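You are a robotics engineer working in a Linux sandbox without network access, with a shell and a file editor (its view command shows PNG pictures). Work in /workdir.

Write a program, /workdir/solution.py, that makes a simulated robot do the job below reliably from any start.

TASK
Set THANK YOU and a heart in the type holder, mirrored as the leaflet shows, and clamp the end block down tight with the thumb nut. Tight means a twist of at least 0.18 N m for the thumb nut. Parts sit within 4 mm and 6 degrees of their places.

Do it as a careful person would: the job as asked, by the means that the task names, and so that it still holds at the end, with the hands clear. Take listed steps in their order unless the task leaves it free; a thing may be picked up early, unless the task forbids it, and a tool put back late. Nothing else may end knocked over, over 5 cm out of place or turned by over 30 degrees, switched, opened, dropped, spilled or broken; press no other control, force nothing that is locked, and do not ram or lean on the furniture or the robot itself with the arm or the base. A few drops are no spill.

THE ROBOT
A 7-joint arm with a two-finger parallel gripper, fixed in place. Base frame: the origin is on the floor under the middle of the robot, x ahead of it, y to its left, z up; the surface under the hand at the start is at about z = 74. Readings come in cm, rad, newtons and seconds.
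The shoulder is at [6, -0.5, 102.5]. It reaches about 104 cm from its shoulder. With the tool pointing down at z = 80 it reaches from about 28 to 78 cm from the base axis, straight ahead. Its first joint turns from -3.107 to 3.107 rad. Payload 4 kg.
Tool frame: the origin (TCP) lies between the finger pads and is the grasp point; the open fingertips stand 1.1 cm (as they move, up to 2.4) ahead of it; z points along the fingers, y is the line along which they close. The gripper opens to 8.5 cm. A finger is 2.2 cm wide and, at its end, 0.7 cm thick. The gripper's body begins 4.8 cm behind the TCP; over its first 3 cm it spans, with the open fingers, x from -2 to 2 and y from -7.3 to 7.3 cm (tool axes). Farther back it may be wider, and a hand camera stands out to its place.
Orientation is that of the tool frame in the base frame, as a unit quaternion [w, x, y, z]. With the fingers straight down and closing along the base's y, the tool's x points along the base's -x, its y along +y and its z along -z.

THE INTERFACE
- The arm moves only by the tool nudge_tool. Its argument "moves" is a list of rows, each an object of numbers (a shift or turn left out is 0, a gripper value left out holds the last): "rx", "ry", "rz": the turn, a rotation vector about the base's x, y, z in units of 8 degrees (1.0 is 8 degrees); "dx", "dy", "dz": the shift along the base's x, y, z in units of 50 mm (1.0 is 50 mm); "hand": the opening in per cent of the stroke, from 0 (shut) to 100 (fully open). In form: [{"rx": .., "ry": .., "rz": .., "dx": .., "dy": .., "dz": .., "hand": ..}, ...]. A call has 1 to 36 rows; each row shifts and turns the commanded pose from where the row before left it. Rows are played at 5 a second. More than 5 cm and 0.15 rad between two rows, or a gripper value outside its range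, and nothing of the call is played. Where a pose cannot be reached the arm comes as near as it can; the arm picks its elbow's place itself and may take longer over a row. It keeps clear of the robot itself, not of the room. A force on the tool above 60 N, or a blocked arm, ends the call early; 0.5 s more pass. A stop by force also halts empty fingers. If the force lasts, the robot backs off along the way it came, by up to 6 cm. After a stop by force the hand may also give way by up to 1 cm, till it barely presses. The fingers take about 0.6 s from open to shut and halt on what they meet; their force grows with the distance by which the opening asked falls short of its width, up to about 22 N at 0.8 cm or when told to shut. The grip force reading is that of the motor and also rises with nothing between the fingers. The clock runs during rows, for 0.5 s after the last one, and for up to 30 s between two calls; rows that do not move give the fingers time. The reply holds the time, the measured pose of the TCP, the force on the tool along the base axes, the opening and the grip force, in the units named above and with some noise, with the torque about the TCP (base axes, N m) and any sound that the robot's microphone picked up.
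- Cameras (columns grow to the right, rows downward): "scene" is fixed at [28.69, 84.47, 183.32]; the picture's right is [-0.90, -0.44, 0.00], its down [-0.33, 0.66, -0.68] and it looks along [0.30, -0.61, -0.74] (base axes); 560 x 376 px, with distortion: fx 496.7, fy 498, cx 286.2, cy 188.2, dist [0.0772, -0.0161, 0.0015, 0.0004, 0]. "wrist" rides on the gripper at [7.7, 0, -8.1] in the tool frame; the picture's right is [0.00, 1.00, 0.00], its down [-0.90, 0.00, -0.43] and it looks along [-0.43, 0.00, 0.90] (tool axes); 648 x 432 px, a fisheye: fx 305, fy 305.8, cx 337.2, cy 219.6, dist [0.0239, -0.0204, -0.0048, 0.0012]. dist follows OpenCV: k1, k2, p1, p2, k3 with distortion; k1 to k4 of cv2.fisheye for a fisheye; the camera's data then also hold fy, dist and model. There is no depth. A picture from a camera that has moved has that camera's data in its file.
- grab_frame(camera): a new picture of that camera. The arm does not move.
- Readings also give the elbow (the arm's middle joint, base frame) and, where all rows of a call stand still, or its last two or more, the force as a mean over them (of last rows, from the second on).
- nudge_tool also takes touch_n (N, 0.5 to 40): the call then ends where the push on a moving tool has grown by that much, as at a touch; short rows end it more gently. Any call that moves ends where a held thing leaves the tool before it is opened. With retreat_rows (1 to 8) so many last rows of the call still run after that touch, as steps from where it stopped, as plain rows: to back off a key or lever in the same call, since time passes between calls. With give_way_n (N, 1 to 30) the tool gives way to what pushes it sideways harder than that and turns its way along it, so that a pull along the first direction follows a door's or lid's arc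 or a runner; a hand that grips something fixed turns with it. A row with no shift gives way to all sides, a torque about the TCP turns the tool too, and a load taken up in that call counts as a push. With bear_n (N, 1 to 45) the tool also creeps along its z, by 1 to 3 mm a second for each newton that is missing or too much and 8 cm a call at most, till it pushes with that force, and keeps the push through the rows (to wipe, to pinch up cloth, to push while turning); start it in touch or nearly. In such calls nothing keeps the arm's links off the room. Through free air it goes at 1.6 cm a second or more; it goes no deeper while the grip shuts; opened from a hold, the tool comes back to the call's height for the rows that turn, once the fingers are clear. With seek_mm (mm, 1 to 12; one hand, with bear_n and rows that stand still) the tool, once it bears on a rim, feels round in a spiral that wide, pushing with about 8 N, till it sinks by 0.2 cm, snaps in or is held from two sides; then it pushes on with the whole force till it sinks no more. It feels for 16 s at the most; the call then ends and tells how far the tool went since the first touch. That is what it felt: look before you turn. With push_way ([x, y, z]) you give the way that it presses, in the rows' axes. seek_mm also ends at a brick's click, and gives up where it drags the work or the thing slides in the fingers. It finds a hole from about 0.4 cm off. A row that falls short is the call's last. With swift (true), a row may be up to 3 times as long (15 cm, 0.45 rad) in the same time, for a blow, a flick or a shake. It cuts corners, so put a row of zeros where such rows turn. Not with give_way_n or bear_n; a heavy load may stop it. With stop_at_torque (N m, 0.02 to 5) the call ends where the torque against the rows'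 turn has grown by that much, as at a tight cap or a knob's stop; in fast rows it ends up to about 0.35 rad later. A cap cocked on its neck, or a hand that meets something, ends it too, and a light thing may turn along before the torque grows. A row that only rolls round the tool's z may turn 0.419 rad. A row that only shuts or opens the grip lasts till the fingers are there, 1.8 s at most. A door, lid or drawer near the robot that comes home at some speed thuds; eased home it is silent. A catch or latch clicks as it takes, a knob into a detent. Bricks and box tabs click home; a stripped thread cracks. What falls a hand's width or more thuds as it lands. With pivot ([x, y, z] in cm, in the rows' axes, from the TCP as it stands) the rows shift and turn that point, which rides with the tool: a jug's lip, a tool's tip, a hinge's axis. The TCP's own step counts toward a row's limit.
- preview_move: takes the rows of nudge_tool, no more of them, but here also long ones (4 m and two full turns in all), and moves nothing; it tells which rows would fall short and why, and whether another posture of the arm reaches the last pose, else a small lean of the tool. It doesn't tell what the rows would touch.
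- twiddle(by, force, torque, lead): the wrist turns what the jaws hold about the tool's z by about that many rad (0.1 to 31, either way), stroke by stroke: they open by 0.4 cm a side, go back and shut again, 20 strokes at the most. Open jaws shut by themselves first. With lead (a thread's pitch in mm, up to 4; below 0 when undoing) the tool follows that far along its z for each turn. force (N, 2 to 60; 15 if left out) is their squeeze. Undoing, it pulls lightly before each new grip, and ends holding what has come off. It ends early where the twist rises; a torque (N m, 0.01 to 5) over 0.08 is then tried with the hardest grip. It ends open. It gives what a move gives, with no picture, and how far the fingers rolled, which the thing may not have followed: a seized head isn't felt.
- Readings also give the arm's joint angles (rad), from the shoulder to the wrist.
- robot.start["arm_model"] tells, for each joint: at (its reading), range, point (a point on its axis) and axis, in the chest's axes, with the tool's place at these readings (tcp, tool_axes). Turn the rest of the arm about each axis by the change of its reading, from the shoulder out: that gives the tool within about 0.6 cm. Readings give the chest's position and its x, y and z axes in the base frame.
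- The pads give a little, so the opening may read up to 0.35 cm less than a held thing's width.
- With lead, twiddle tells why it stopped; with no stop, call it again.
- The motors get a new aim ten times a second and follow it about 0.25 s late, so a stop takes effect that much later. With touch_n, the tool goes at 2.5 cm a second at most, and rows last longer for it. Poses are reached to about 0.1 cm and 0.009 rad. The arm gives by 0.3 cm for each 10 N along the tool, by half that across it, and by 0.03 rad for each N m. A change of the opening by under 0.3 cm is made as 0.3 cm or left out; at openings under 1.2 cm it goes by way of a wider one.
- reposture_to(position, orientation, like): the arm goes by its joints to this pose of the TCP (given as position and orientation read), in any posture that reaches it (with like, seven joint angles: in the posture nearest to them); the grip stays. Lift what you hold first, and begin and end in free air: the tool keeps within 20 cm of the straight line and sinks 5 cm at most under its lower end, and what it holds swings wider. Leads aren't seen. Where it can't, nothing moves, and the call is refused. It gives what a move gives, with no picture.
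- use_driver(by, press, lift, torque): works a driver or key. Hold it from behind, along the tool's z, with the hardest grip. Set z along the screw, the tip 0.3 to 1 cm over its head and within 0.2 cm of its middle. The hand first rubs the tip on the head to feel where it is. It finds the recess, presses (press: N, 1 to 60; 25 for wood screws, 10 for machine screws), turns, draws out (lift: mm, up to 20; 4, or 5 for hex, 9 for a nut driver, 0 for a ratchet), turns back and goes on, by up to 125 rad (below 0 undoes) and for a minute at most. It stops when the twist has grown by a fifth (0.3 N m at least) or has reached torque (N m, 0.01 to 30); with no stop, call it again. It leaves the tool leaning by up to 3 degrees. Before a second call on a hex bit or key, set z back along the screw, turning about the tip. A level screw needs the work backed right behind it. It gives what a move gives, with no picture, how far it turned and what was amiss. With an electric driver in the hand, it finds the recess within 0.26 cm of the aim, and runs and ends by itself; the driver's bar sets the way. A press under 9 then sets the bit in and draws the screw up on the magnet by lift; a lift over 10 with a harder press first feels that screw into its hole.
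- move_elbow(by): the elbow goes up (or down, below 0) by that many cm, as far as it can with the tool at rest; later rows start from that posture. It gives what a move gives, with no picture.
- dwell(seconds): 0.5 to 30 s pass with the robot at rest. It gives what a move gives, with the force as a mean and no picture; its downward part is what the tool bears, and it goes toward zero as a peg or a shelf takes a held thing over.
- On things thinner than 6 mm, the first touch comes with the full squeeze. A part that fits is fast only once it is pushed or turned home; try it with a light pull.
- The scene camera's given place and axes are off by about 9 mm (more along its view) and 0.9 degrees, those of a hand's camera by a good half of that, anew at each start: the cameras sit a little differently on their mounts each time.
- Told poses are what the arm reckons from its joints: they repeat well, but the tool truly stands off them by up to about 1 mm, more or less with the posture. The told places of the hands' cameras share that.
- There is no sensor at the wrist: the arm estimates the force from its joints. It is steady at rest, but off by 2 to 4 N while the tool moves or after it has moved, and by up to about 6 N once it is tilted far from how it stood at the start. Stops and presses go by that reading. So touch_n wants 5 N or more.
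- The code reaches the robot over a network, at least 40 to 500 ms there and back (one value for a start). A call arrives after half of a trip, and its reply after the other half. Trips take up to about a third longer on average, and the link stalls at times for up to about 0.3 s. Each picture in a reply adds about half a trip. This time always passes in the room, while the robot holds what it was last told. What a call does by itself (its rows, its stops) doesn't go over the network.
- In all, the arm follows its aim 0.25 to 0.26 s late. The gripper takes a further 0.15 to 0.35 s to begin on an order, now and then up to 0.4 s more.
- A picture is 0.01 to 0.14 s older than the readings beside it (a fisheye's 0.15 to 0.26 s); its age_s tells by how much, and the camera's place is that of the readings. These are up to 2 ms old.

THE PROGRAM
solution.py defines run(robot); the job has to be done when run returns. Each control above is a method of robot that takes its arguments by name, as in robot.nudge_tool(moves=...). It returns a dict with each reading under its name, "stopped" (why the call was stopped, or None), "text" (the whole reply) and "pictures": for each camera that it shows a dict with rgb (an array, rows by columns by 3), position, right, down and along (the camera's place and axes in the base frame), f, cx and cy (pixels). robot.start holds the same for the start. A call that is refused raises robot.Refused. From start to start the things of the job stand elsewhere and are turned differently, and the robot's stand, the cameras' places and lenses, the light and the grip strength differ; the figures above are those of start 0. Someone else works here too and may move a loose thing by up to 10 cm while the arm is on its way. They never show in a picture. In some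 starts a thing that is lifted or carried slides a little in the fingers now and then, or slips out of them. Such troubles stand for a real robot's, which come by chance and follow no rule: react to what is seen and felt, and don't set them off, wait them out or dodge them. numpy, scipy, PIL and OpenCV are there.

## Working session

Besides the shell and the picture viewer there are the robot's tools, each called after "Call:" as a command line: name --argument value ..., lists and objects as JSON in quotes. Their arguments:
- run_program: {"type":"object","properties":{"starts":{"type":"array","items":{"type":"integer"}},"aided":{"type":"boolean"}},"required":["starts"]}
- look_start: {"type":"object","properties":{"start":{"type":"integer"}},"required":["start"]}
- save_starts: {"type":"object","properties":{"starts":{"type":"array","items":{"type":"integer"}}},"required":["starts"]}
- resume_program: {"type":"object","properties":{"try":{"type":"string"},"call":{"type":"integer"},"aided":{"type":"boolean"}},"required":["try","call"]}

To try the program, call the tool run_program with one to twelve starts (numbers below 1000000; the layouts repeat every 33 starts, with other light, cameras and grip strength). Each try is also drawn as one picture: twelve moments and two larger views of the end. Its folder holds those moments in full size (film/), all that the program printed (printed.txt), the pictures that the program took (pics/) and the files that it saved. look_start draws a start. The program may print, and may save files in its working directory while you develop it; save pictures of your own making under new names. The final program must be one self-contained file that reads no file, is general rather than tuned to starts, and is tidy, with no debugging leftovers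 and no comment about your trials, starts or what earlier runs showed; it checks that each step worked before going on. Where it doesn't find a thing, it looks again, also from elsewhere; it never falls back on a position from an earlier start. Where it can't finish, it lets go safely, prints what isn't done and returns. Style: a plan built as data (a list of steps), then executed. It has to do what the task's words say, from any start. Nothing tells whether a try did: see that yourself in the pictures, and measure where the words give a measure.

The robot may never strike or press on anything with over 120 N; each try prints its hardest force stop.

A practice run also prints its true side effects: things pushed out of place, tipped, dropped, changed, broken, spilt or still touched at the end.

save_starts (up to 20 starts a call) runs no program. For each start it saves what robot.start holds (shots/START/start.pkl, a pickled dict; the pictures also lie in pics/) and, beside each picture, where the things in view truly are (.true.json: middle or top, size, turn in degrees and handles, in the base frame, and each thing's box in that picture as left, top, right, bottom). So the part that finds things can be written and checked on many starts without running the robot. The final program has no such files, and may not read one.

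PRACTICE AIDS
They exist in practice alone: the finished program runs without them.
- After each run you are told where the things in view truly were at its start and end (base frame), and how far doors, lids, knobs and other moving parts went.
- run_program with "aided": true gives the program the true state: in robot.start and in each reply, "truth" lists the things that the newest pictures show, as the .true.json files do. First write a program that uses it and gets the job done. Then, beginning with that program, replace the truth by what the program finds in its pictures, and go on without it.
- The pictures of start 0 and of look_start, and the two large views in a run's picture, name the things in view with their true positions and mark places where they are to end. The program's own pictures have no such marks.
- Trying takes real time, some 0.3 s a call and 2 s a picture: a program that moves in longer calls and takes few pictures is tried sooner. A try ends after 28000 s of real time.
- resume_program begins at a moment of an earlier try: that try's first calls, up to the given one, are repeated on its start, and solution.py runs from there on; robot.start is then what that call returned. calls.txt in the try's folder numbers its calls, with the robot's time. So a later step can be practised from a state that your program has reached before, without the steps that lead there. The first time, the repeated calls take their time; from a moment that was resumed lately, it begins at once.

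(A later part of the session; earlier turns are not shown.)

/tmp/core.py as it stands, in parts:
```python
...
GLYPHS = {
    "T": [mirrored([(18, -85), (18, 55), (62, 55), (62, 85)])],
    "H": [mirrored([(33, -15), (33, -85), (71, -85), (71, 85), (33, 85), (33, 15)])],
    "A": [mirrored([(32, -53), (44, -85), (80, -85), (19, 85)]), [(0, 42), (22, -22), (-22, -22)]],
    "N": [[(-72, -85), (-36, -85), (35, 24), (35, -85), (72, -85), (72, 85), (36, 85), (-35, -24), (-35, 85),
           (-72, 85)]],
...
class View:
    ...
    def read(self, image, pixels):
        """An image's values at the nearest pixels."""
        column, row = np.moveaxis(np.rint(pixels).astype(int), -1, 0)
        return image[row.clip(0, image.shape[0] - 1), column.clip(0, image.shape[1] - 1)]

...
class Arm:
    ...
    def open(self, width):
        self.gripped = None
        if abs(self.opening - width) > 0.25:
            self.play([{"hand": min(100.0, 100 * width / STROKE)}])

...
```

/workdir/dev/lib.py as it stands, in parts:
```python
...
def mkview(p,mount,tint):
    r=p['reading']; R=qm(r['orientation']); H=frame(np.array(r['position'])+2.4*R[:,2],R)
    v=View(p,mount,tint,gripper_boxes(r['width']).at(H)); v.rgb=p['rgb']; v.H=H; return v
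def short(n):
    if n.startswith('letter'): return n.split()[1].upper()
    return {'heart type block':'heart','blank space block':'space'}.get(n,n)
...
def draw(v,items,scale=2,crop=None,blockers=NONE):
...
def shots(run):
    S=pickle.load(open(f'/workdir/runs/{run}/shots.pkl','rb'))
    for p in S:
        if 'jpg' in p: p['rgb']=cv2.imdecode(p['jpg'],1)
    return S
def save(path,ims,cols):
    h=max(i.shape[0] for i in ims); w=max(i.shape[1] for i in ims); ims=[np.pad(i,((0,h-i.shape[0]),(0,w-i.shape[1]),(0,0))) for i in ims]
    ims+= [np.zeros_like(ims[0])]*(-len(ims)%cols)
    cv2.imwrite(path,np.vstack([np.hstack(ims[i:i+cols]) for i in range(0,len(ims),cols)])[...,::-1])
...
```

```bash
cd /workdir && tac runs/018_start72/log.txt | sed '/DROP/q' | tac | grep -E "DROP|spot|choose|STOP|track A" | cut -c1-165 | sed -n '1,12p;58,75p'
```

```text
[502] DROP A [ 62.82  15.88  79.55 -87.25   0.27  17.91]
[523]   spot A True [62.64 17.9  76.48] y-4.8 up[ 0.88 -0.48  0.03] TRUE [62.7, 18.1, 76.6] y0.0 t90
[523]   choose A [  63.45   18.02   76.48 -181.84   -1.62   60.  ] -> [  53.21   33.25   74.41 -144.59    0.     -1.4 ] False w 2.3  hold [-0.4   0.15 -0.7 ]
[536]   track A True sup 0.66 lk 0.80 [62.58 17.88 76.47] y-2.1 up[ 0.88 -0.47  0.02] TRUE [62.7, 18.1, 76.6] y0.0 t90
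[536]   call 283 STOP row 10: the force on the tool changed by as muc [61.31, 18.12, 78.67] [-2.2, -1.8, 2.5] []
[568]   spot A True [62.66 17.92 76.47] y1.0 up[ 0.88 -0.47 -0.01] TRUE [62.7, 18.1, 76.6] y0.0 t90
[568]   choose A [  63.32   18.06   76.34 -180.18    0.64   52.5 ] -> [  53.05   33.14   74.48 -144.59    0.     -9.57] False w 2.3  hold [-0.3   0.15 -0.6 ]
[580]   track A True sup 0.76 lk 0.83 [62.59 17.89 76.46] y0.5 up[ 0.89 -0.45 -0.  ] TRUE [62.7, 18.1, 76.6] y0.0 t90
[580]   call 305 STOP row 10: the force on the tool changed by as muc [61.35, 18.11, 78.72] [-1.8, -0.5, 2.3] []
[607]   spot A True [62.63 17.96 76.48] y0.0 up[ 0.89 -0.45 -0.01] TRUE [62.7, 18.1, 76.6] y0.0 t90
[607]   choose A [  63.21   18.1    76.41 -180.96    0.5    52.5 ] -> [  53.06   33.14   74.58 -144.59    0.    -10.94] False w 2.3  hold [-0.3   0.15 -0.5 ]
[622]   track A True sup 0.74 lk 0.83 [62.6  17.92 76.48] y-0.4 up[ 0.9  -0.43  0.  ] TRUE [62.7, 18.1, 76.6] y0.0 t90
[1095]   choose A [  53.2    33.02   74.43 -294.29    0.     -7.5 ] -> [ 53.11  32.73  74.43 -54.59   0.    -7.5 ] False w 2.4  hold [ 0.15  0.   -0.52]
[1101]   track A True sup 0.55 lk 0.88 [53.04 32.79 74.92] y-147.7 up[1. 0. 0.] TRUE [53.2, 33.1, 75.0] y85.0 t90
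[1118]   track A True sup 0.60 lk 0.94 [52.91 32.94 74.92] y21.4 up[ 1.  0. -0.] TRUE [53.1, 32.8, 75.0] y-35.0 t90
[1118]   choose A [  52.96   32.87   74.43 -236.73    0.     -7.5 ] -> [  53.03   32.83   74.43 -234.59    0.     -7.5 ] False w 2.4  hold [-0.15  0.   -0.48]
[1126]   track A True sup 0.69 lk 0.74 [52.87 32.9  74.92] y23.4 up[ 1.  0. -0.] TRUE [53.1, 32.8, 75.0] y-35.0 t90
[1138]   track A True sup 0.66 lk 0.75 [53.08 32.88 74.92] y140.0 up[ 1. -0.  0.] TRUE [53.2, 32.8, 75.0] y-35.0 t90
[1138]   choose A [  53.13   32.81   74.43 -235.16    0.     -7.5 ] -> [  53.03   32.83   74.43 -234.59    0.     -7.5 ] False w 2.4  hold [-0.15 -0.   -0.48]
[1141]   track A True sup 0.67 lk 0.73 [53.06 32.89 74.92] y140.0 up[ 1. -0.  0.] TRUE [53.2, 32.8, 75.0] y-35.0 t90
[1153]   track A True sup 0.71 lk 0.72 [53.02 32.9  74.92] y101.7 up[ 1. -0.  0.] TRUE [53.2, 32.8, 75.0] y-35.0 t90
[1153]   choose A [  53.06   32.83   74.43 -234.38    0.     -7.5 ] -> [  53.03   32.83   74.43 -234.59    0.     -7.5 ] False w 2.4  hold [-0.15  0.   -0.48]
[1156]   track A True sup 0.70 lk 0.72 [53.01 32.92 74.92] y101.9 up[ 1. -0.  0.] TRUE [53.2, 32.8, 75.0] y-35.0 t90
[1168]   track A True sup 0.67 lk 0.76 [53.02 32.8  74.92] y57.3 up[1. 0. 0.] TRUE [53.2, 32.8, 75.0] y-35.0 t90
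[1168]   choose A [  53.07   32.73   74.43 -234.89    0.     -7.5 ] -> [  53.03   32.83   74.43 -234.59    0.     -7.5 ] False w 2.4  hold [-0.15  0.   -0.48]
[1171]   track A True sup 0.70 lk 0.76 [53.01 32.82 74.92] y57.2 up[1. 0. 0.] TRUE [53.2, 32.8, 75.0] y-35.0 t90
[1184]   track A True sup 0.70 lk 0.77 [53.04 32.85 74.92] y57.6 up[ 1. -0.  0.] TRUE [53.2, 32.8, 75.0] y-35.0 t90
[1184]   choose A [ 53.16  32.68  74.43 -54.62  -0.    -7.5 ] -> [ 53.11  32.73  74.43 -54.59   0.    -7.5 ] False w 2.4  hold [ 0.15 -0.   -0.52]
[1191]   track A True sup 0.59 lk 0.89 [53.06 32.95 74.92] y55.8 up[ 1. -0.  0.] TRUE [53.2, 32.8, 75.0] y-35.0 t90
[1203]   track A True sup 0.61 lk 0.86 [52.94 33.   74.92] y27.5 up[1. 0. 0.] TRUE [53.1, 32.8, 75.0] y-36.0 t90
```

```bash
cd /workdir && cat > /tmp/t39.py <<'E'
exec(open('/tmp/t16.py').read().split("if __name__")[0])
D=[]
for run in sorted(glob.glob('runs/018*')):
    S=shots(run[5:]); i=0; seen=set()
    while i<len(S):
        p=S[i]
        if p['tag'].startswith('search') and all(q['tag']==p['tag'] for q in S[i:i+5]) and i+5<len(S):
            n=p['tag'][7:]; ts=[t for q in S[i:i+5] for t in q['truth'] if short(t['name'])==n]
            est=S[i+5]['poses'][n]
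            if ts and n in GLYPHS and est is not None and np.linalg.norm(est[:3,3]-ts[-1]['centre'])<1 and (n,*np.round(ts[-1]['centre'])) not in seen:
                seen.add((n,*np.round(ts[-1]['centre'])))
                D.append(dict(run=run[-2:],name=n,truth=ts[-1],est=est,shots=[{k:v for k,v in q.items() if k!='rgb'} for q in S[i:i+5]]))
            i+=5
        else: i+=1
pickle.dump(D,open('/tmp/tumbles.pkl','wb')); print(len(D))
ims=[]
for k,d in enumerate(D):
    t=round(np.degrees(np.arccos(np.clip(d['est'][2,2],-1,1))))
    if abs(t-d['truth']['tilt'])>20:
        print(k,d['run'],d['name'],t,d['truth']['tilt'],d['truth']['centre'],d['truth']['yaw'])
        for p in d['shots']:
            p=dict(p,rgb=cv2.imdecode(p['jpg'],1)); v=mkview(p,p['mount'],p['tint']); ims.append(draw(v,[],2,(d['est'][:3,3],45)))
save('/tmp/v.png',ims[:35],5)
E
python /tmp/t39.py
```

```text
61
3 71 A 154 90 [63.0, 12.8, 76.6] 12.0
4 71 A 180 90 [53.6, 20.5, 75.0] 120.0
8 72 T 180 90 [61.4, -8.1, 75.7] 131.0
31 81 O 180 90 [54.7, 12.7, 75.0] 135.0
33 81 heart 173 90 [63.0, 14.8, 76.3] -123.0
40 83 O 180 90 [82.9, 8.2, 75.0] -83.0
41 83 O 180 90 [73.0, 19.3, 76.2] 55.0
43 83 O 180 90 [57.1, 10.0, 75.0] 102.0
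```

```bash
cd /workdir && wc -l src/*.py && cat build.sh && cat src/a_head.py src/b_geo.py
```

```text
   59 src/a_head.py
  163 src/b_geo.py
  150 src/c_shapes.py
  324 src/d_vision.py
  183 src/e_arm.py
  102 src/f_plan.py
  496 src/g_job.py
 1477 total
#!/bin/bash
cd /workdir; cat src/[a-y]_*.py > /tmp/core.py
if [ "$1" = final ]; then cp /tmp/core.py solution.py; else cat /tmp/core.py dev/tail.py $1 > solution.py; fi
python -m py_compile solution.py && wc -l solution.py
"""Sets THANK YOU and a heart in the type holder and clamps the end block with the thumb nut.

All things are found with the wrist camera, by fitting their known shapes to its pictures.
Lengths are in cm and angles in degrees. A frame is a 4x4 matrix. A hand pose is the array
(x, y, z of the fingertips, yaw, roll, tilt); a tilt above 0 brings the camera on top.
"""
import heapq
import itertools
from dataclasses import dataclass

import cv2
import numpy as np
from scipy.optimize import least_squares
from scipy.spatial.transform import Rotation

LINE = ["T", "H", "A", "N", "K", "space", "Y", "O", "U", "heart"]      # from the red stop on
END, NUT = "end block", "thumb nut"

PLAN = [
    ("find the type case and calibrate the camera", "survey_case", ()),
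    ("find the type holder", "survey_holder", ()),
    *[(f"set the {name} block", "place", (name,)) for name in LINE],
    ("check the line of type", "check", (LINE,)),
    ("put the end block over the stud", "place", (END,)),
    ("put the thumb nut on the stud", "place", (NUT,)),
    ("tighten the thumb nut", "tighten", ()),
    ("check the finished holder", "check", (LINE + [END, NUT],)),
]

# The robot.
SHOULDER = np.array([6.0, -0.5, 102.5])
UPPER_ARM, FOREARM, WRIST_TO_TIP, TCP_TO_TIP = 42.1, 31.4, 33.35, 2.4
REACH, FULL_REACH = (33.0, 72.3), 73.0  # from shoulder to wrist: for work, and in passing
STROKE = 8.5
CAMERA = np.array([7.7, 0.0, -10.5])    # from the fingertips, in the tool's axes
TABLE_GUESS = 74.0

# The holder's frame lies on the table under the red stop's inner face; the stud is toward -x.
FLOOR, RAIL_TOP, STUD_X, STUD_TOP = 1.2, 2.0, -19.45, 4.0
CASE_FLOOR = 0.5
WIDTHS = {"T": 1.5, "H": 1.8, "A": 2.0, "N": 1.8, "K": 1.7, "space": 1.1, "Y": 1.6, "O": 2.0,
          "U": 1.7, "heart": 2.2, "L": 1.2, "E": 1.3, "V": 1.9}
TYPE_DEPTH, TYPE_HEIGHT, RELIEF, SPACE_HEIGHT, TYPE_GAP = 2.4, 2.0, 0.3, 1.9, 0.012
GLYPH_RISE = TYPE_HEIGHT / 2 + RELIEF   # over the middle of a block's body
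END_SIZE, NUT_RADIUS, NUT_HEIGHT = (3.4, 2.4, 1.6), 1.31, 1.6
BOSS_RADIUS, BOSS_HEIGHT = 0.73, 0.6    # the bright collar under the nut's black knob
HOLE_RADIUS = {END: 0.35, NUT: 0.3}
PITCH, THREAD_TRAVEL = 0.1, 0.6         # the travel is from where the nut meets the thread to its seat
TIGHT, TWIST_AIM = 0.18, 0.34           # N m


class Failed(Exception):
    """A step of the plan can't be finished."""


class Missed(Exception):
    """One attempt went wrong; it can be made again after a new look."""


# ------------------------------------------------------------------------------------ geometry

UP = np.array([0.0, 0.0, 1.0])
DOWN = np.diag([-1.0, 1.0, -1.0])
QUARTER_TURNS = Rotation.create_group("O").as_matrix().round()


def turn(axes, angles):
    return Rotation.from_euler(axes, angles, degrees=True).as_matrix()


def frame(origin=(0, 0, 0), axes=np.eye(3)):
    result = np.eye(4)
    result[:3, :3], result[:3, 3] = axes, origin
    return result


def apply(pose, points):
    return np.asarray(points, float) @ pose[:3, :3].T + pose[:3, 3]


def unit(vectors):
    return vectors / (np.linalg.norm(vectors, axis=-1, keepdims=True) + 1e-9)


def ramp(values, low, high):
    return np.clip((values - low) / (high - low), 0, 1)


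def angle_between(a, b):
    return np.degrees(np.arccos(np.clip((np.trace(a[:3, :3].T @ b[:3, :3]) - 1) / 2, -1, 1)))


def heading(vector):
    return np.degrees(np.arctan2(vector[1], vector[0]))


def lifted(pose, height):
    """A hand pose moved straight up."""
    return pose + np.array([0, 0, height, 0, 0, 0])


def plane_grid(pose, half_x, half_y, step):
    """Points of a frame's xy plane, laid out like a picture taken from above."""
    x, y = np.meshgrid(np.arange(-half_x, half_x + step / 2, step), np.arange(half_y, -half_y - step / 2, -step))
    return apply(pose, np.dstack([x, y, 0 * x]))


class Boxes:
    """A set of oriented boxes."""

    def __init__(self, centres, axes, halves):
        self.centres, self.axes, self.halves = centres, axes, halves

    @classmethod
    def spanning(cls, *spans):
        spans = np.array(spans, float).reshape(-1, 3, 2)
        return cls(spans.mean(2), np.tile(np.eye(3), (len(spans), 1, 1)), np.ptp(spans, axis=2) / 2)

    @classmethod
    def joined(cls, sets):
        return cls(*(np.concatenate([getattr(s, key) for s in sets]) for key in ("centres", "axes", "halves")))

    def at(self, pose):
        return Boxes(apply(pose, self.centres), pose[:3, :3] @ self.axes, self.halves)

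    def corners(self):
        signs = np.array(list(itertools.product((-1, 1), repeat=3)))
        return self.centres[:, None] + np.einsum("bij,bcj->bci", self.axes, self.halves[:, None] * signs)

    def grown(self, margin):
        return Boxes(self.centres, self.axes, self.halves + margin)

    def first_hit(self, starts, ends):
        """For lines from the starts to the ends: the share of the way at which they meet a box, else 1."""
        start = np.einsum("bpi,bij->bpj", np.atleast_2d(starts) - self.centres[:, None], self.axes)
        way = np.einsum("pi,bij->bpj", ends - starts, self.axes) + 1e-9
        near, far = (-self.halves[:, None] - start) / way, (self.halves[:, None] - start) / way
        enter, leave = np.minimum(near, far).max(2), np.maximum(near, far).min(2)
        return np.where((enter < leave) & (leave > 0), enter, 1).min(0, initial=1)

    def heights(self, points):
        """How high the boxes reach over some points."""
        feet = points.reshape(-1, 3) * [1, 1, 0]
        return 200 * (1 - self.first_hit(feet + 200 * UP, feet)).reshape(points.shape[:-1])

    def clearance(self, other, shifts=((0, 0, 0),)):
        """The least gap to the other boxes (below 0 where they overlap), for each shift of these."""
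        mine, theirs = np.broadcast_arrays(self.axes.transpose(0, 2, 1)[:, None], other.axes.transpose(0, 2, 1))
        crossed = np.cross(mine[:, :, :, None], theirs[:, :, None]).reshape(*mine.shape[:2], 9, 3)
        crossed = np.where(np.linalg.norm(crossed, axis=3, keepdims=True) < 1e-3, mine[:, :, :1], crossed)
        lines = unit(np.concatenate([mine, theirs, crossed], 2))
        extent = (np.einsum("abli,ai->abl", abs(np.einsum("ablk,abik->abli", lines, mine)), self.halves)
                  + np.einsum("abli,bi->abl", abs(np.einsum("ablk,abik->abli", lines, theirs)), other.halves))
        apart = np.einsum("ablk,abk->abl", lines, other.centres - self.centres[:, None])
        return (abs(apart[..., None] - lines @ np.transpose(shifts)) - extent[..., None]).max(2).min((0, 1))


def hand_frame(pose):
    return frame(pose[:3], turn("ZXY", pose[3:]) @ DOWN)


def hand_pose(hand):
    """The hand pose of a frame, with the yaw on the side that the last joint can turn through."""
    yaw, roll, tilt = Rotation.from_matrix(hand[:3, :3] @ DOWN).as_euler("ZXY", degrees=True)
    outward = heading(hand[:3, 3] - SHOULDER)
    return np.array([*hand[:3, 3], outward - (outward - yaw) % 360, roll, tilt])


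def gripper_boxes(opening, closing_to=None):
    """The gripper in the hand's frame; with closing_to, the room that the fingers sweep as well."""
    inner, outer = (opening if closing_to is None else closing_to) / 2, opening / 2
    side = [((-1.1, 1.1), (inner, outer + 0.7), (-3.8, 0)),
            ((-1.4, 1.4), (outer, outer + 1.6), (-6.2, -2.2)),
            ((-1.9, 1.9), (outer, min(outer + 4.6, 7.3)), (-10.2, -5.4))]
    other_side = [(x, (-y[1], -y[0]), z) for x, y, z in side]
    return Boxes.spanning(*side, *other_side, ((-2.0, 2.0), (-4, 4), (-10.2, -7.2)))


def hand_boxes(opening, closing_to=None):
    """The gripper with the wrist and the camera behind it."""
    behind = Boxes.spanning(((-4.6, 4.6), (-4.6, 4.6), (-WRIST_TO_TIP, -10.2)), ((4.6, 10), (-2.5, 2.5), (-15, -9.5)))
    return Boxes.joined([gripper_boxes(opening, closing_to), behind])


def shoulder_to_wrist(pose):
    return pose[:3] - WRIST_TO_TIP * hand_frame(pose)[:3, 2] - SHOULDER


def within_reach(pose, farthest=REACH[1]):
    """Whether the arm, elbow up, holds the hand pose with room to spare in its joints."""
    to_wrist = shoulder_to_wrist(pose)
    distance, way = np.linalg.norm(to_wrist), unit(to_wrist)
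    if not REACH[0] < distance < farthest or not 25 < (heading(pose[:3] - SHOULDER) - pose[3]) % 360 < 335:
        return False
    along = (distance ** 2 + UPPER_ARM ** 2 - FOREARM ** 2) / (2 * distance)
    elbow = along * way + np.sqrt(UPPER_ARM ** 2 - along ** 2) * unit(UP - way[2] * way)
    return -0.38 < unit(to_wrist - elbow) @ hand_frame(pose)[:3, 2] < 0.92


def drawn_in(pose):
    """The hand pose, drawn level toward the shoulder if it lies beyond the arm's reach."""
    to_wrist = shoulder_to_wrist(pose)
    excess = np.linalg.norm(to_wrist[:2]) - np.sqrt(FULL_REACH ** 2 - to_wrist[2] ** 2)
    return pose - np.r_[max(0, excess) * unit(to_wrist[:2]), 0, 0, 0, 0]


def spaced(path, step, spin):
    """Hand poses along a path, at most step cm and spin degrees apart."""
    poses = [path[0]]
    for pose in path[1:]:
        change = pose - poses[-1]
        count = max(1, int(np.ceil(max(np.linalg.norm(change[:3]) / step, abs(change[3:]).sum() / spin))))
        poses.extend(np.linspace(poses[-1], pose, count + 1)[1:])
    return poses


def route(start, end):
    """A path between two hand poses: straight if the joints allow it, else with the hand upright on the way."""
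    if all(within_reach(drawn_in(pose), FULL_REACH + 0.1) for pose in spaced([start, end], 3, 10)[1:-1]):
        return [start, end]
    return [start, np.r_[start[:4], 0, 0], np.r_[end[:4], 0, 0], end]
```

```bash
cd /workdir && cat src/g_job.py
```

```text
# ----------------------------------------------------------------------------------------- job

class Job:
    """What is known of the table, and the steps of the plan."""

    def __init__(self, robot):
        self.arm = Arm(robot)
        self.mount, self.tint, self.table = np.zeros(6), None, TABLE_GUESS
        self.holder, self.case = make_holder(), make_case()
        self.parts = {name: make_part(name) for name in (*WIDTHS, END, NUT)}
        self.overview = []
        self.carried = None     # the part in the hand and how it sits there
        self.holder_lost = False

    # What stands where.

    def others(self, part):
        return [other for other in self.parts.values() if other is not part and other.pose is not None]

    def scene(self, without=None, table_margin=0.0):
        table = Boxes.spanning(((-100, 200), (-200, 200), (0, self.table + table_margin)))
        things = [self.holder, self.case, *self.others(without)]
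        return Boxes.joined([table] + [thing.boxes() for thing in things
                                       if thing.pose is not None and thing is not without])

    def goal(self, part):
        if part.name in LINE:
            before = sum(WIDTHS[name] + TYPE_GAP for name in LINE[:LINE.index(part.name)])
            x, foot = -before - TYPE_GAP - part.size[0] / 2, FLOOR
        else:
            x, foot = STUD_X, FLOOR + (END_SIZE[2] + THREAD_TRAVEL) * (part.name == NUT)
        return self.holder.pose @ frame([x, 0, foot + part.size[2] / 2])

    def in_place(self, part, tolerance=0.2):
        if part.pose is None:
            return False
        error = np.linalg.inv(self.goal(part)) @ part.pose
        x, y, z = error[:3, 3]
        if part.name == NUT:
            return np.hypot(x, y) < 0.3 and -THREAD_TRAVEL - 0.3 < z < 0.3 and error[2, 2] > 0.99
        return (np.hypot(x, y) < tolerance and abs(z) < 0.3
                and min(angle_between(error, symmetry) for symmetry in part.symmetries) < 5)

    def overhang(self, hand):
        """How far the hand would reach past the things, to where the leaflet leans back behind them."""
        things = [thing for thing in (self.holder, self.case, *self.parts.values()) if thing.pose is not None
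                  and (thing is self.holder or abs(thing.centre[1] - hand[1, 3]) < 14)]
        corners = hand_boxes(4.0).at(hand).corners()
        limit = max([60] + [thing.centre[0] for thing in things]) + 6.5 + 0.5 * (corners[..., 2] - self.table)
        return max(0, (corners[..., 0] - limit).max())

    def free_spots(self, part):
        """Places on the table, on the robot's side of the holder, the clearest and handiest first."""
        spots = apply(self.holder.pose, [(x, y, 0) for x in range(-24, 1, 3) for y in (-7, -10, -13, -16, -19)])
        things = self.scene(part)
        things = Boxes(things.centres[1:], things.axes[1:], things.halves[1:])
        room = part.solid.at(frame(UP)).clearance(things, spots)
        return spots[np.argsort(0.2 * abs(np.linalg.norm(spots[:, :2] - SHOULDER[:2], axis=1) - 52) - room.clip(0, 9))]

    # Getting about and looking.

    def cruise(self, end, step=3.5):
        """Goes up, and across to over a hand pose, just high enough to clear everything on the way."""
        start, boxes, part, margin = self.arm.pose, hand_boxes(self.arm.opening), None, 1.5
        if self.carried:
            (part, hold), margin = self.carried, 0.7
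            boxes = Boxes.joined([boxes, part.solid.at(hold)])
        scene, heights = self.scene(part), self.table + np.arange(0, 16, 0.2)
        path, height = route(start, end), end[2]
        for pose in map(drawn_in, spaced(path, 0.8, 8)):
            room = boxes.at(hand_frame(lifted(pose, -pose[2]))).clearance(scene, heights[:, None] * UP)
            height = max(height, heights[room < margin].max(initial=0) + 0.2)
        path = [lifted(pose, max(0, height - pose[2])) for pose in path]
        self.arm.move(path, step, settle=True)

    def look(self):
        picture = self.arm.robot.grab_frame(camera="wrist")["pictures"]["wrist"]
        if self.tint is None:
            self.tint = table_tint(picture["rgb"])
        return View(picture, self.mount, self.tint, gripper_boxes(self.arm.opening).at(self.arm.frame))

    def look_at(self, target, turned, tilt=0, distance=19, slant=12):
        """A view of a point, with the hand's yaw that far round from outward, or from as near to that as it gets."""
        outward = unit((target - SHOULDER) * [1, 1, 0])
        sight = CAMERA + turn("y", -slant) @ UP * distance
        for pull, lean in sorted(itertools.product(range(30), (0, 10, -10, 20, 30, 40, 50)),
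                                 key=lambda option: option[0] + 0.12 * abs(option[1])):
            pose = np.r_[target - pull * outward, heading(outward) - turned, 0, tilt + lean]
            pose[:3] -= hand_frame(pose)[:3, :3] @ sight
            pose[2] = max(pose[2], self.table + 6.5)
            if within_reach(pose) and not self.overhang(hand_frame(pose)):
                self.cruise(pose)
                break
        return self.look()

    def look_round(self, place):
        """Views of a point from above and, low enough to show a block's sides, from all round."""
        self.arm.open(STROKE)
        rounds = [(45, -20), (135, -20), (180, 10), (225, -20), (315, -20)]
        order = 1 if self.arm.pose[3] > heading(place - SHOULDER) - 180 else -1
        return [self.look_at(place, turned, tilt, distance=19, slant=27) for turned, tilt in rounds[::order]]

    def sweep(self, again=False):
        """Views of the whole table; when asked again, from other places."""
        views = []
        self.arm.open(STROKE)
        for y in (46, 30, 14, -2, -18) if again else (40, 24, 8, -8, -24):
            x, height, yaw = (49, 19, -260) if again else (54, 22, -90)
            self.cruise(np.array([x, y, self.table + height, yaw, 0, 0]))
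            views.append(self.look())
        return views

    def table_grid(self, height, step):
        return plane_grid(frame([64, 12, self.table + height]), 30, 50, step)

    # Finding things.

    def survey_case(self):
        self.arm.go_home()
        self.look()
        for again in (False, True):
            self.overview += self.sweep(again)
            for patch in patches(self.overview, WOOD, self.table_grid(0.7, 0.25), 0.25, (25, 13.5))[:3]:
                if self.calibrate(frame([*patch[:2, 3], self.table], patch[:3, :3])):
                    return
        raise Failed("the type case with its letters wasn't found")

    def calibrate(self, case):
        """Reads the glyphs in the case from all round, which gives the camera's mount and the table's height too."""
        face = CASE_FLOOR + TYPE_HEIGHT + RELIEF
        self.case.pose = case
        self.arm.open(STROKE)
        views = [self.look_at(apply(case, [x, 0, face]), *viewpoint) for x, *viewpoint in (
            (5, 70, 0, 23), (0, 110, 25, 19), (-4, 150, 0, 17), (4, 190, 0, 23), (0, 230, -20, 21), (-5, 290, 0, 19),
            (3, 260, 25, 23))]
        tops = [case @ frame(face * UP, turn("z", spin)) for spin in (0, 180)]
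        readings = [[read_type(view, top) for view in views] for top in tops]
        way = np.argmax([sum(score - 0.75 for found in way for _, score in found.values()) for way in readings])
        sightings = []
        for name in GLYPHS:
            seen = [(view, found[name][0]) for view, found in zip(views, readings[way]) if name in found]
            middle = np.median([place for _, place in seen] or [np.zeros(3)], axis=0)
            seen = [(view, name, view.project(place), middle) for view, place in seen
                    if np.linalg.norm(place - middle) < 2.2]
            sightings += seen if len(seen) >= 3 else []
        if len(sightings) < 35:
            self.case.pose = None
            return False
        mount, height, places, _ = adjust_mount(sightings, self.mount, self.table + face)
        for _ in range(2):
            for view in self.overview:
                view.remount(mount)
            sightings = []
            for (name, place), view in itertools.product(places.items(), views + self.overview):
                start = frame([*place, height], tops[way][:3, :3]) @ frame(-GLYPH_RISE * UP)
                if unit(view.eye - start[:3, 3])[2] > 0.6:
                    pose, support = fit_edges(self.parts[name], start, [view], self.scene(), [0.3, 0.3, 0, 0, 0, 4])
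                    glyph = apply(pose, GLYPH_RISE * UP)
                    sightings += [(view, name, view.project(glyph), glyph)] * bool(support > 0.55)
            if len(sightings) < 35:
                self.case.pose = None
                return False
            mount, height, places, misfit = adjust_mount(sightings, mount, self.table + face)
        self.mount, self.table = mount, height - face
        for view in views + self.overview:
            view.remount(mount)
        self.case.pose = frame([*case[:2, 3], self.table], tops[way][:3, :3])
        self.read_case(views)
        return misfit < 0.6

    def read_case(self, views):
        """Finds the case, and the blocks that stand in it, in views from nearby."""
        grid = plane_grid(frame(self.case.centre + 0.9 * UP), 28, 28, 0.15)
        for patch in patches(views, WOOD, grid, 0.15, (25, 13.5))[:1]:
            spin = 0 if patch[:3, 0] @ self.case.pose[:3, 0] > 0 else 180
            self.case.pose = frame([*patch[:2, 3], self.table], patch[:3, :3] @ turn("z", spin))
        top = self.case.pose @ frame((CASE_FLOOR + TYPE_HEIGHT + RELIEF) * UP)
        readings = [item for view in views for item in read_type(view, top).items()]
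        blocks = [part for part in self.parts.values() if part.name in WIDTHS
                  and not (part.name in LINE and self.holder.pose is not None and self.in_place(part, 0.4))]
        for part in blocks:
            part.pose = None
        for name, (place, _) in sorted(readings, key=lambda item: -item[1][1]):
            part = self.parts[name]
            if part in blocks and part.pose is None:
                part.pose = frame(place - GLYPH_RISE * UP, top[:3, :3])
                if not self.track(part, views):
                    part.pose = None
        if self.parts["space"].pose is None:
            self.spot(self.parts["space"], views, plane_grid(self.case.pose @ frame(1.5 * UP), 13, 8, 0.3))

    def survey_holder(self):
        views = self.find_holder({})
        for name in (END, NUT):
            self.spot(self.parts[name], self.overview + views, self.table_grid(0.8, 0.3))

    def find_holder(self, seats):
        """Finds the holder by its red stop in the overview, and measures it from nearby; gives those views."""
        last_pose = self.holder.pose
        for again in (False, True):
            if again:
                self.overview += self.sweep(again)
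            for stop in patches(self.overview, RED, self.table_grid(2.3, 0.15), 0.15, (1.6, 4.4))[:3]:
                yaw = channel_yaw(self.overview, stop[:3, 3] - 0.5 * UP)
                self.shift_holder(frame([*stop[:2, 3], self.table], turn("z", yaw)) @ frame([-0.7, 0, 0]), seats)
                self.arm.open(STROKE)
                views = [self.look_at(apply(self.holder.pose, [x, 0, RAIL_TOP]), turned, distance=17)
                         for x, turned in ((0, 220), (-2, 100), (-10, 110), (-19, 120), (-19, 200))]
                if self.fit_holder(views, seats):
                    return views
                self.shift_holder(last_pose, seats)
        raise Failed("the type holder wasn't found")

    def follow_holder(self, views=()):
        """Finds a holder that may have been moved, in these views or else anew, with what is set in it."""
        seats = {part: np.linalg.inv(self.holder.pose) @ part.pose for part in self.others(None)
                 if part.name in (*LINE, END, NUT) and self.in_place(part, 0.4)}
        if not (views and self.fit_holder(views, seats)):
            self.overview = self.sweep()
            self.find_holder(seats)
        self.holder_lost = False

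    def fit_holder(self, views, seats):
        """Corrects the holder's pose in rounds, since the parts that ride in it hide some of its edges."""
        for _ in range(3):
            pose, support = fit_edges(self.holder, self.holder.pose, views, self.scene(self.holder),
                                      [0.3, 0.3, 0, 0, 0, 1])
            self.shift_holder(pose, seats)
        return support > 0.45

    def shift_holder(self, pose, seats):
        self.holder.pose = pose
        for part, seat in seats.items():
            part.pose = pose @ seat

    def track(self, part, views):
        """Corrects a part's pose by a little; says whether the views show it there."""
        flat = abs(part.pose[2, :3]).max() > 0.9995
        spread = [0.3, 0.3, 0, 0, 0, 5] if flat else [0.1, 0.1, 0.1, 2, 2, 2]
        scene = self.scene(part)
        pose, support = fit_edges(part, part.pose, views, scene, spread)
        evidence = Evidence(part, views, self.others(part), scene, in_front=True)
        seen = support > 0.45 and support + evidence.likeness(pose[None])[0] > 0.8
        if seen:
            part.pose = pose
        return seen

    def confirm(self, part, views):
        """Whether a part is where it is thought to be, by these views or else by new ones from all round."""
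        return self.track(part, views) or self.track(part, self.look_round(part.centre))

    def spot(self, part, views, grid):
        """Searches the views for a part, however it lies, over a grid; says whether it is there."""
        evidence = Evidence(part, views, self.others(part), self.scene(part))
        spots = evidence.spots(grid, 0.3, 3) + evidence.spots(grid + 2.5 * UP, 0.3, 1)
        score, pose = max(map(evidence.best_pose, spots), key=lambda result: result[0], default=(0, None))
        if score > 1.0:
            part.pose = pose
        return score > 1.0

    def search(self, part, place):
        """Looks for a part from all round a place, and once more from nearer if it lies aside."""
        for _ in range(2):
            place = np.array([*place[:2], self.table + 1.5])
            views = self.look_round(place)
            nearby = [other for other in self.others(part) if np.linalg.norm(other.centre - place) < 10]
            gone = [other for other in nearby if not self.track(other, views) and other.name in GLYPHS]
            if len(gone) >= max(2, 0.6 * len(nearby)) and np.linalg.norm(place - self.case.centre) < 15:
                self.read_case(views)
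            if not self.spot(part, views, plane_grid(frame(place - 0.5 * UP), 14, 14, 0.3)):
                return False
            if np.linalg.norm((part.centre - place)[:2]) < 4:
                break
            place = part.centre
        return True

    def find(self, part):
        """Looks for a part where it was last, then over the whole table."""
        if part.pose is not None and self.search(part, part.centre):
            return
        for again in (False, True):
            evidence = Evidence(part, self.sweep(again), self.others(part), self.scene(part))
            if any(self.search(part, spot) for spot in evidence.spots(self.table_grid(1.0, 0.3), 0.3, 4)):
                return
        raise Failed(f"the {part.name} wasn't found")

    # Moving parts.

    def place(self, name):
        """Brings a part to its place in the holder, by as many grips as it takes."""
        part, misses = self.parts[name], 0
        lost = part if part.pose is None else None
        for _ in range(24):
            moved = part
            try:
                if self.holder_lost:
                    self.follow_holder()
                if lost:
                    self.find(lost)
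                    lost = None
                if self.in_place(part):
                    return
                moved, transfer = self.next_move(part, misses)
                if self.pick(moved, transfer):
                    self.put(moved, transfer)
                    lost = None if self.confirm(moved, [self.look()]) else moved
            except Missed:
                self.let_go()
                lost, misses = lost or moved, misses + 1
                if self.arm.astray or misses % 3 == 0:
                    self.arm.go_home()
        raise Failed(f"the {name} wouldn't go to its place")

    def next_move(self, part, misses):
        """What to move next, and how: the part itself, or first a waiting block that leaves the fingers no room."""
        transfer = self.choose(part, misses)
        if transfer is None or transfer.cramped:
            gaps = {other: part.boxes().clearance(other.boxes())[0] for other in self.others(part)
                    if other.name in LINE and not self.in_place(other, 0.4)}
            for other in sorted(gaps, key=gaps.get):
                aside = gaps[other] < 1.6 and self.choose(other, misses, aside=True)
                if aside and not (aside.cramped and transfer):
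                    return other, aside
        if transfer is None:
            raise Missed(f"no way to grip the {part.name}")
        return part, transfer

    def choose(self, part, misses, aside=False):
        """The best way to move a part that the arm can follow, if any; after repeated misses, another one."""
        ways = transfers(part, self.goal(part), self.free_spots(part)[0], self.scene(part, 0.2), self.overhang)
        usable = []
        for transfer in itertools.islice((way for way in ways if not (aside and way.into_holder)), 40):
            pick, put = (hand_pose(pose @ np.linalg.inv(transfer.hold)) for pose in (part.pose, transfer.target))
            over_pick, over_put = lifted(pick, 4), lifted(put, 4)
            if self.arm.can_follow([*route(self.arm.pose, over_pick)[1:], pick, *route(over_pick, over_put), put]):
                usable.append(transfer)
                if len(usable) >= misses:
                    break
        return usable[-1] if usable else None

    def pick(self, part, transfer):
        """Grips a part, after a last look at it. Gives False if it has shifted, so that the grip needs new thought."""
        def grip_pose(back=0.0):
            pose = hand_pose(part.pose @ np.linalg.inv(transfer.hold))
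            return pose + np.r_[turn("ZX", pose[3:5]) @ UP * back, 0, 0, 0]

        expected = part.centre.copy()
        self.arm.open(transfer.width + FINGER_PLAY)
        self.cruise(grip_pose(4.0))
        if not self.track(part, [self.look()]):
            raise Missed(f"the {part.name} isn't where it was")
        if np.linalg.norm(part.centre - expected) > 0.5:
            return False
        self.arm.move([grip_pose(3.0), grip_pose()], 0.45, touch_n=8)
        if not self.arm.grip(transfer.width):
            raise Missed(f"the fingers didn't meet the {part.name}")
        hold = transfer.hold.copy()
        hold[[0, 2], 3] = apply(np.linalg.inv(self.arm.frame), part.centre)[[0, 2]]
        self.carried = part, hold
        self.check_hold(self.look(), [0.15, 0.05, 0.08, 0, 0.5, 0], (0,))
        return True

    def check_hold(self, view, spread, slides):
        """Measures how the carried part sits between the fingers, where it may have slid."""
        part, hold = self.carried
        level = turn("z", self.arm.pose[3])
        fits = [fit_edges(part, frame(-slide * UP) @ self.arm.frame @ hold, [view], self.scene(part), spread, level,
                          (4, 3, 2, 2)) for slide in slides]
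        pose, support = fits[np.argmax([support - 0.1 * slide for (_, support), slide in zip(fits, slides)])]
        if support > 0.45:
            self.carried = part, np.linalg.inv(self.arm.frame) @ pose

    def put(self, part, transfer):
        """Carries the held part to its target, lowers it by feel, and lets go."""
        def hand_at(shift):
            target = self.holder.pose @ frame(shift) @ local
            return hand_pose(target @ np.linalg.inv(self.carried[1]))

        local = np.linalg.inv(self.holder.pose) @ transfer.target
        typeset = transfer.into_holder and part.name in LINE
        depth = (RAIL_TOP if typeset else STUD_TOP) - (local[2, 3] - part.size[2] / 2) if transfer.into_holder else 0.6
        aims = [(-0.35, 0), (-0.4, 0.1), (-0.4, -0.1), (-0.6, 0), (-0.5, 0.2), (-0.5, -0.2)] if typeset else (
            [(0, 0)] + oval(0.09, 0.09, count=6) + oval(0.18, 0.18, count=8))
        for x, y in aims:
            self.cruise(hand_at([x, y, depth + 0.5]), 1.3)
            view = self.look()
            self.check_hold(view, [0.06, 0.06, 0.3, 0, 2.5, 0], (0, 0.3, 0.6))
            if transfer.into_holder:
                self.refit_holder(view, part)
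            seat = hand_at([x, y, 0])
            if np.linalg.norm(shoulder_to_wrist(seat)) > FULL_REACH:
                raise Missed(f"the {part.name} has slid too far in the fingers")
            self.arm.move_exactly(lifted(seat, max(self.arm.pose[2] - seat[2] - 0.3, depth + 0.3)), 0.5)
            self.arm.lower(seat[2] + (0.2 if typeset else -0.1))
            if self.arm.frame[2, 3] - seat[2] < min(0.65 * depth, 1.0) or not transfer.into_holder:
                break
        else:
            raise Missed(f"the {part.name} doesn't go in")
        if typeset:
            self.arm.slide(hand_at([0, y, 0])[:3], self.holder.pose[:3, 0])
            self.arm.lower(seat[2] - 0.1)
        self.release(self.holder.pose @ local, transfer.width)

    def release(self, pose, width):
        self.carried[0].pose, self.carried = pose, None
        self.arm.open(width + FINGER_PLAY)
        self.arm.move([lifted(self.arm.pose, 4.5)], 1.0, settle=True)

    def refit_holder(self, view, carried):
        """Takes out the arm's small error in this posture, by the holder as it looks from here."""
        blockers = Boxes.joined([self.scene(self.holder), carried.solid.at(self.arm.frame @ self.carried[1])])
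        pose, support = fit_edges(self.holder, self.holder.pose, [view], blockers, [0.03, 0.05, 0, 0, 0, 0.02],
                                  self.holder.pose[:3, :3], (3, 3, 2))
        if support > 0.5:
            self.holder.pose = pose
        elif support < 0.3:
            self.holder_lost = True
            raise Missed("the type holder isn't where it was")

    def set_aside(self):
        """Sets the carried part down on the table as it is held, turned to where the arm has room for that."""
        part, hold = self.carried
        for spot, turned in itertools.product(self.free_spots(part), (0, 45, -45, 90, -90)):
            target = resting(part, turn("z", turned) @ (self.arm.frame @ hold)[:3, :3], spot)
            if within_reach(hand_pose(target @ np.linalg.inv(hold))):
                return self.put(part, Transfer(hold, self.arm.opening, target, False))

    def let_go(self):
        """Leaves the hand empty and clear of the things."""
        try:
            if self.carried and self.arm.gripped:
                self.set_aside()
        except (Missed, self.arm.robot.Refused):
            self.arm.pose = hand_pose(self.arm.frame)
        if self.carried:
            part, hold = self.carried
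            part.pose, self.carried = self.arm.frame @ hold, None
            if self.arm.gripped:
                self.arm.gripped = None
                self.arm.lower(self.table + 1)
        self.arm.open(self.arm.opening + 0.6 if self.arm.opening > 0.5 else 0)
        self.arm.feel([lifted(self.arm.pose, max(0.5, self.table + 8 - self.arm.pose[2]))], 1.0)

    def check(self, names):
        """Looks along the holder at the parts that are set, and mends what is amiss in the line."""
        self.arm.open(STROKE)
        views = [self.look_at(apply(self.holder.pose, [x, 0, 3]), 120, distance=17, slant=20) for x in (-4, -11, -18)]
        self.follow_holder(views)
        for part in map(self.parts.get, names):
            if not self.confirm(part, views):
                self.find(part)
            if not self.in_place(part, 0.28):
                if part.name not in LINE:
                    raise Failed(f"the {part.name} isn't in its place")
                self.place(part.name)

    def tighten(self):
        """Runs the nut down stroke by stroke, and on in short steps till it takes the twist aimed at."""
        turner = Turner(self.arm, apply(self.holder.pose, [STUD_X, 0, FLOOR + TYPE_HEIGHT + RELIEF + 0.15]))
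        self.arm.open(Turner.OPEN)
        self.cruise(lifted(turner.pose_at(turner.half), 2.5))
        self.arm.move([turner.pose_at(turner.half)], 0.4, touch_n=8)
        run_down = 360 * THREAD_TRAVEL / PITCH
        tight, stalls, twists = False, 0, []
        while not tight and turner.turned < 3 * run_down:
            stalls = 0 if turner.stroke() else stalls + 1
            if stalls + (turner.turned > 0.9 * run_down) + (turner.turned > 1.1 * run_down) >= 2:
                twists.append(turner.strain())
                tight = twists[-1] > TWIST_AIM or sum(twist > 1.25 * TIGHT for twist in twists) >= 3
        self.arm.move([lifted(self.arm.pose, 4.5)], 1.0)
        self.parts[NUT].pose = self.goal(self.parts[NUT]) @ frame(-THREAD_TRAVEL * UP)
        if not tight:
            raise Failed("the thumb nut didn't come tight")

    def carry_out(self, step, arguments):
        """Does a step of the plan; after a mishap, again from the home posture."""
        for _ in range(2):
            try:
                return getattr(self, step)(*arguments)
            except (Missed, self.arm.robot.Refused):
                self.let_go()
                self.arm.go_home()
        return getattr(self, step)(*arguments)


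def run(robot):
    job = Job(robot)
    for number, (_, step, arguments) in enumerate(PLAN):
        try:
            job.carry_out(step, arguments)
        except (Failed, Missed, robot.Refused) as trouble:
            print(f"Stopped: {trouble}.\nNot done:", "; ".join(title for title, _, _ in PLAN[number:]))
            job.let_go()
            return
    job.arm.feel([lifted(job.arm.pose, 4)], 2.0)
    print("The line is set and the thumb nut is tight.")
```

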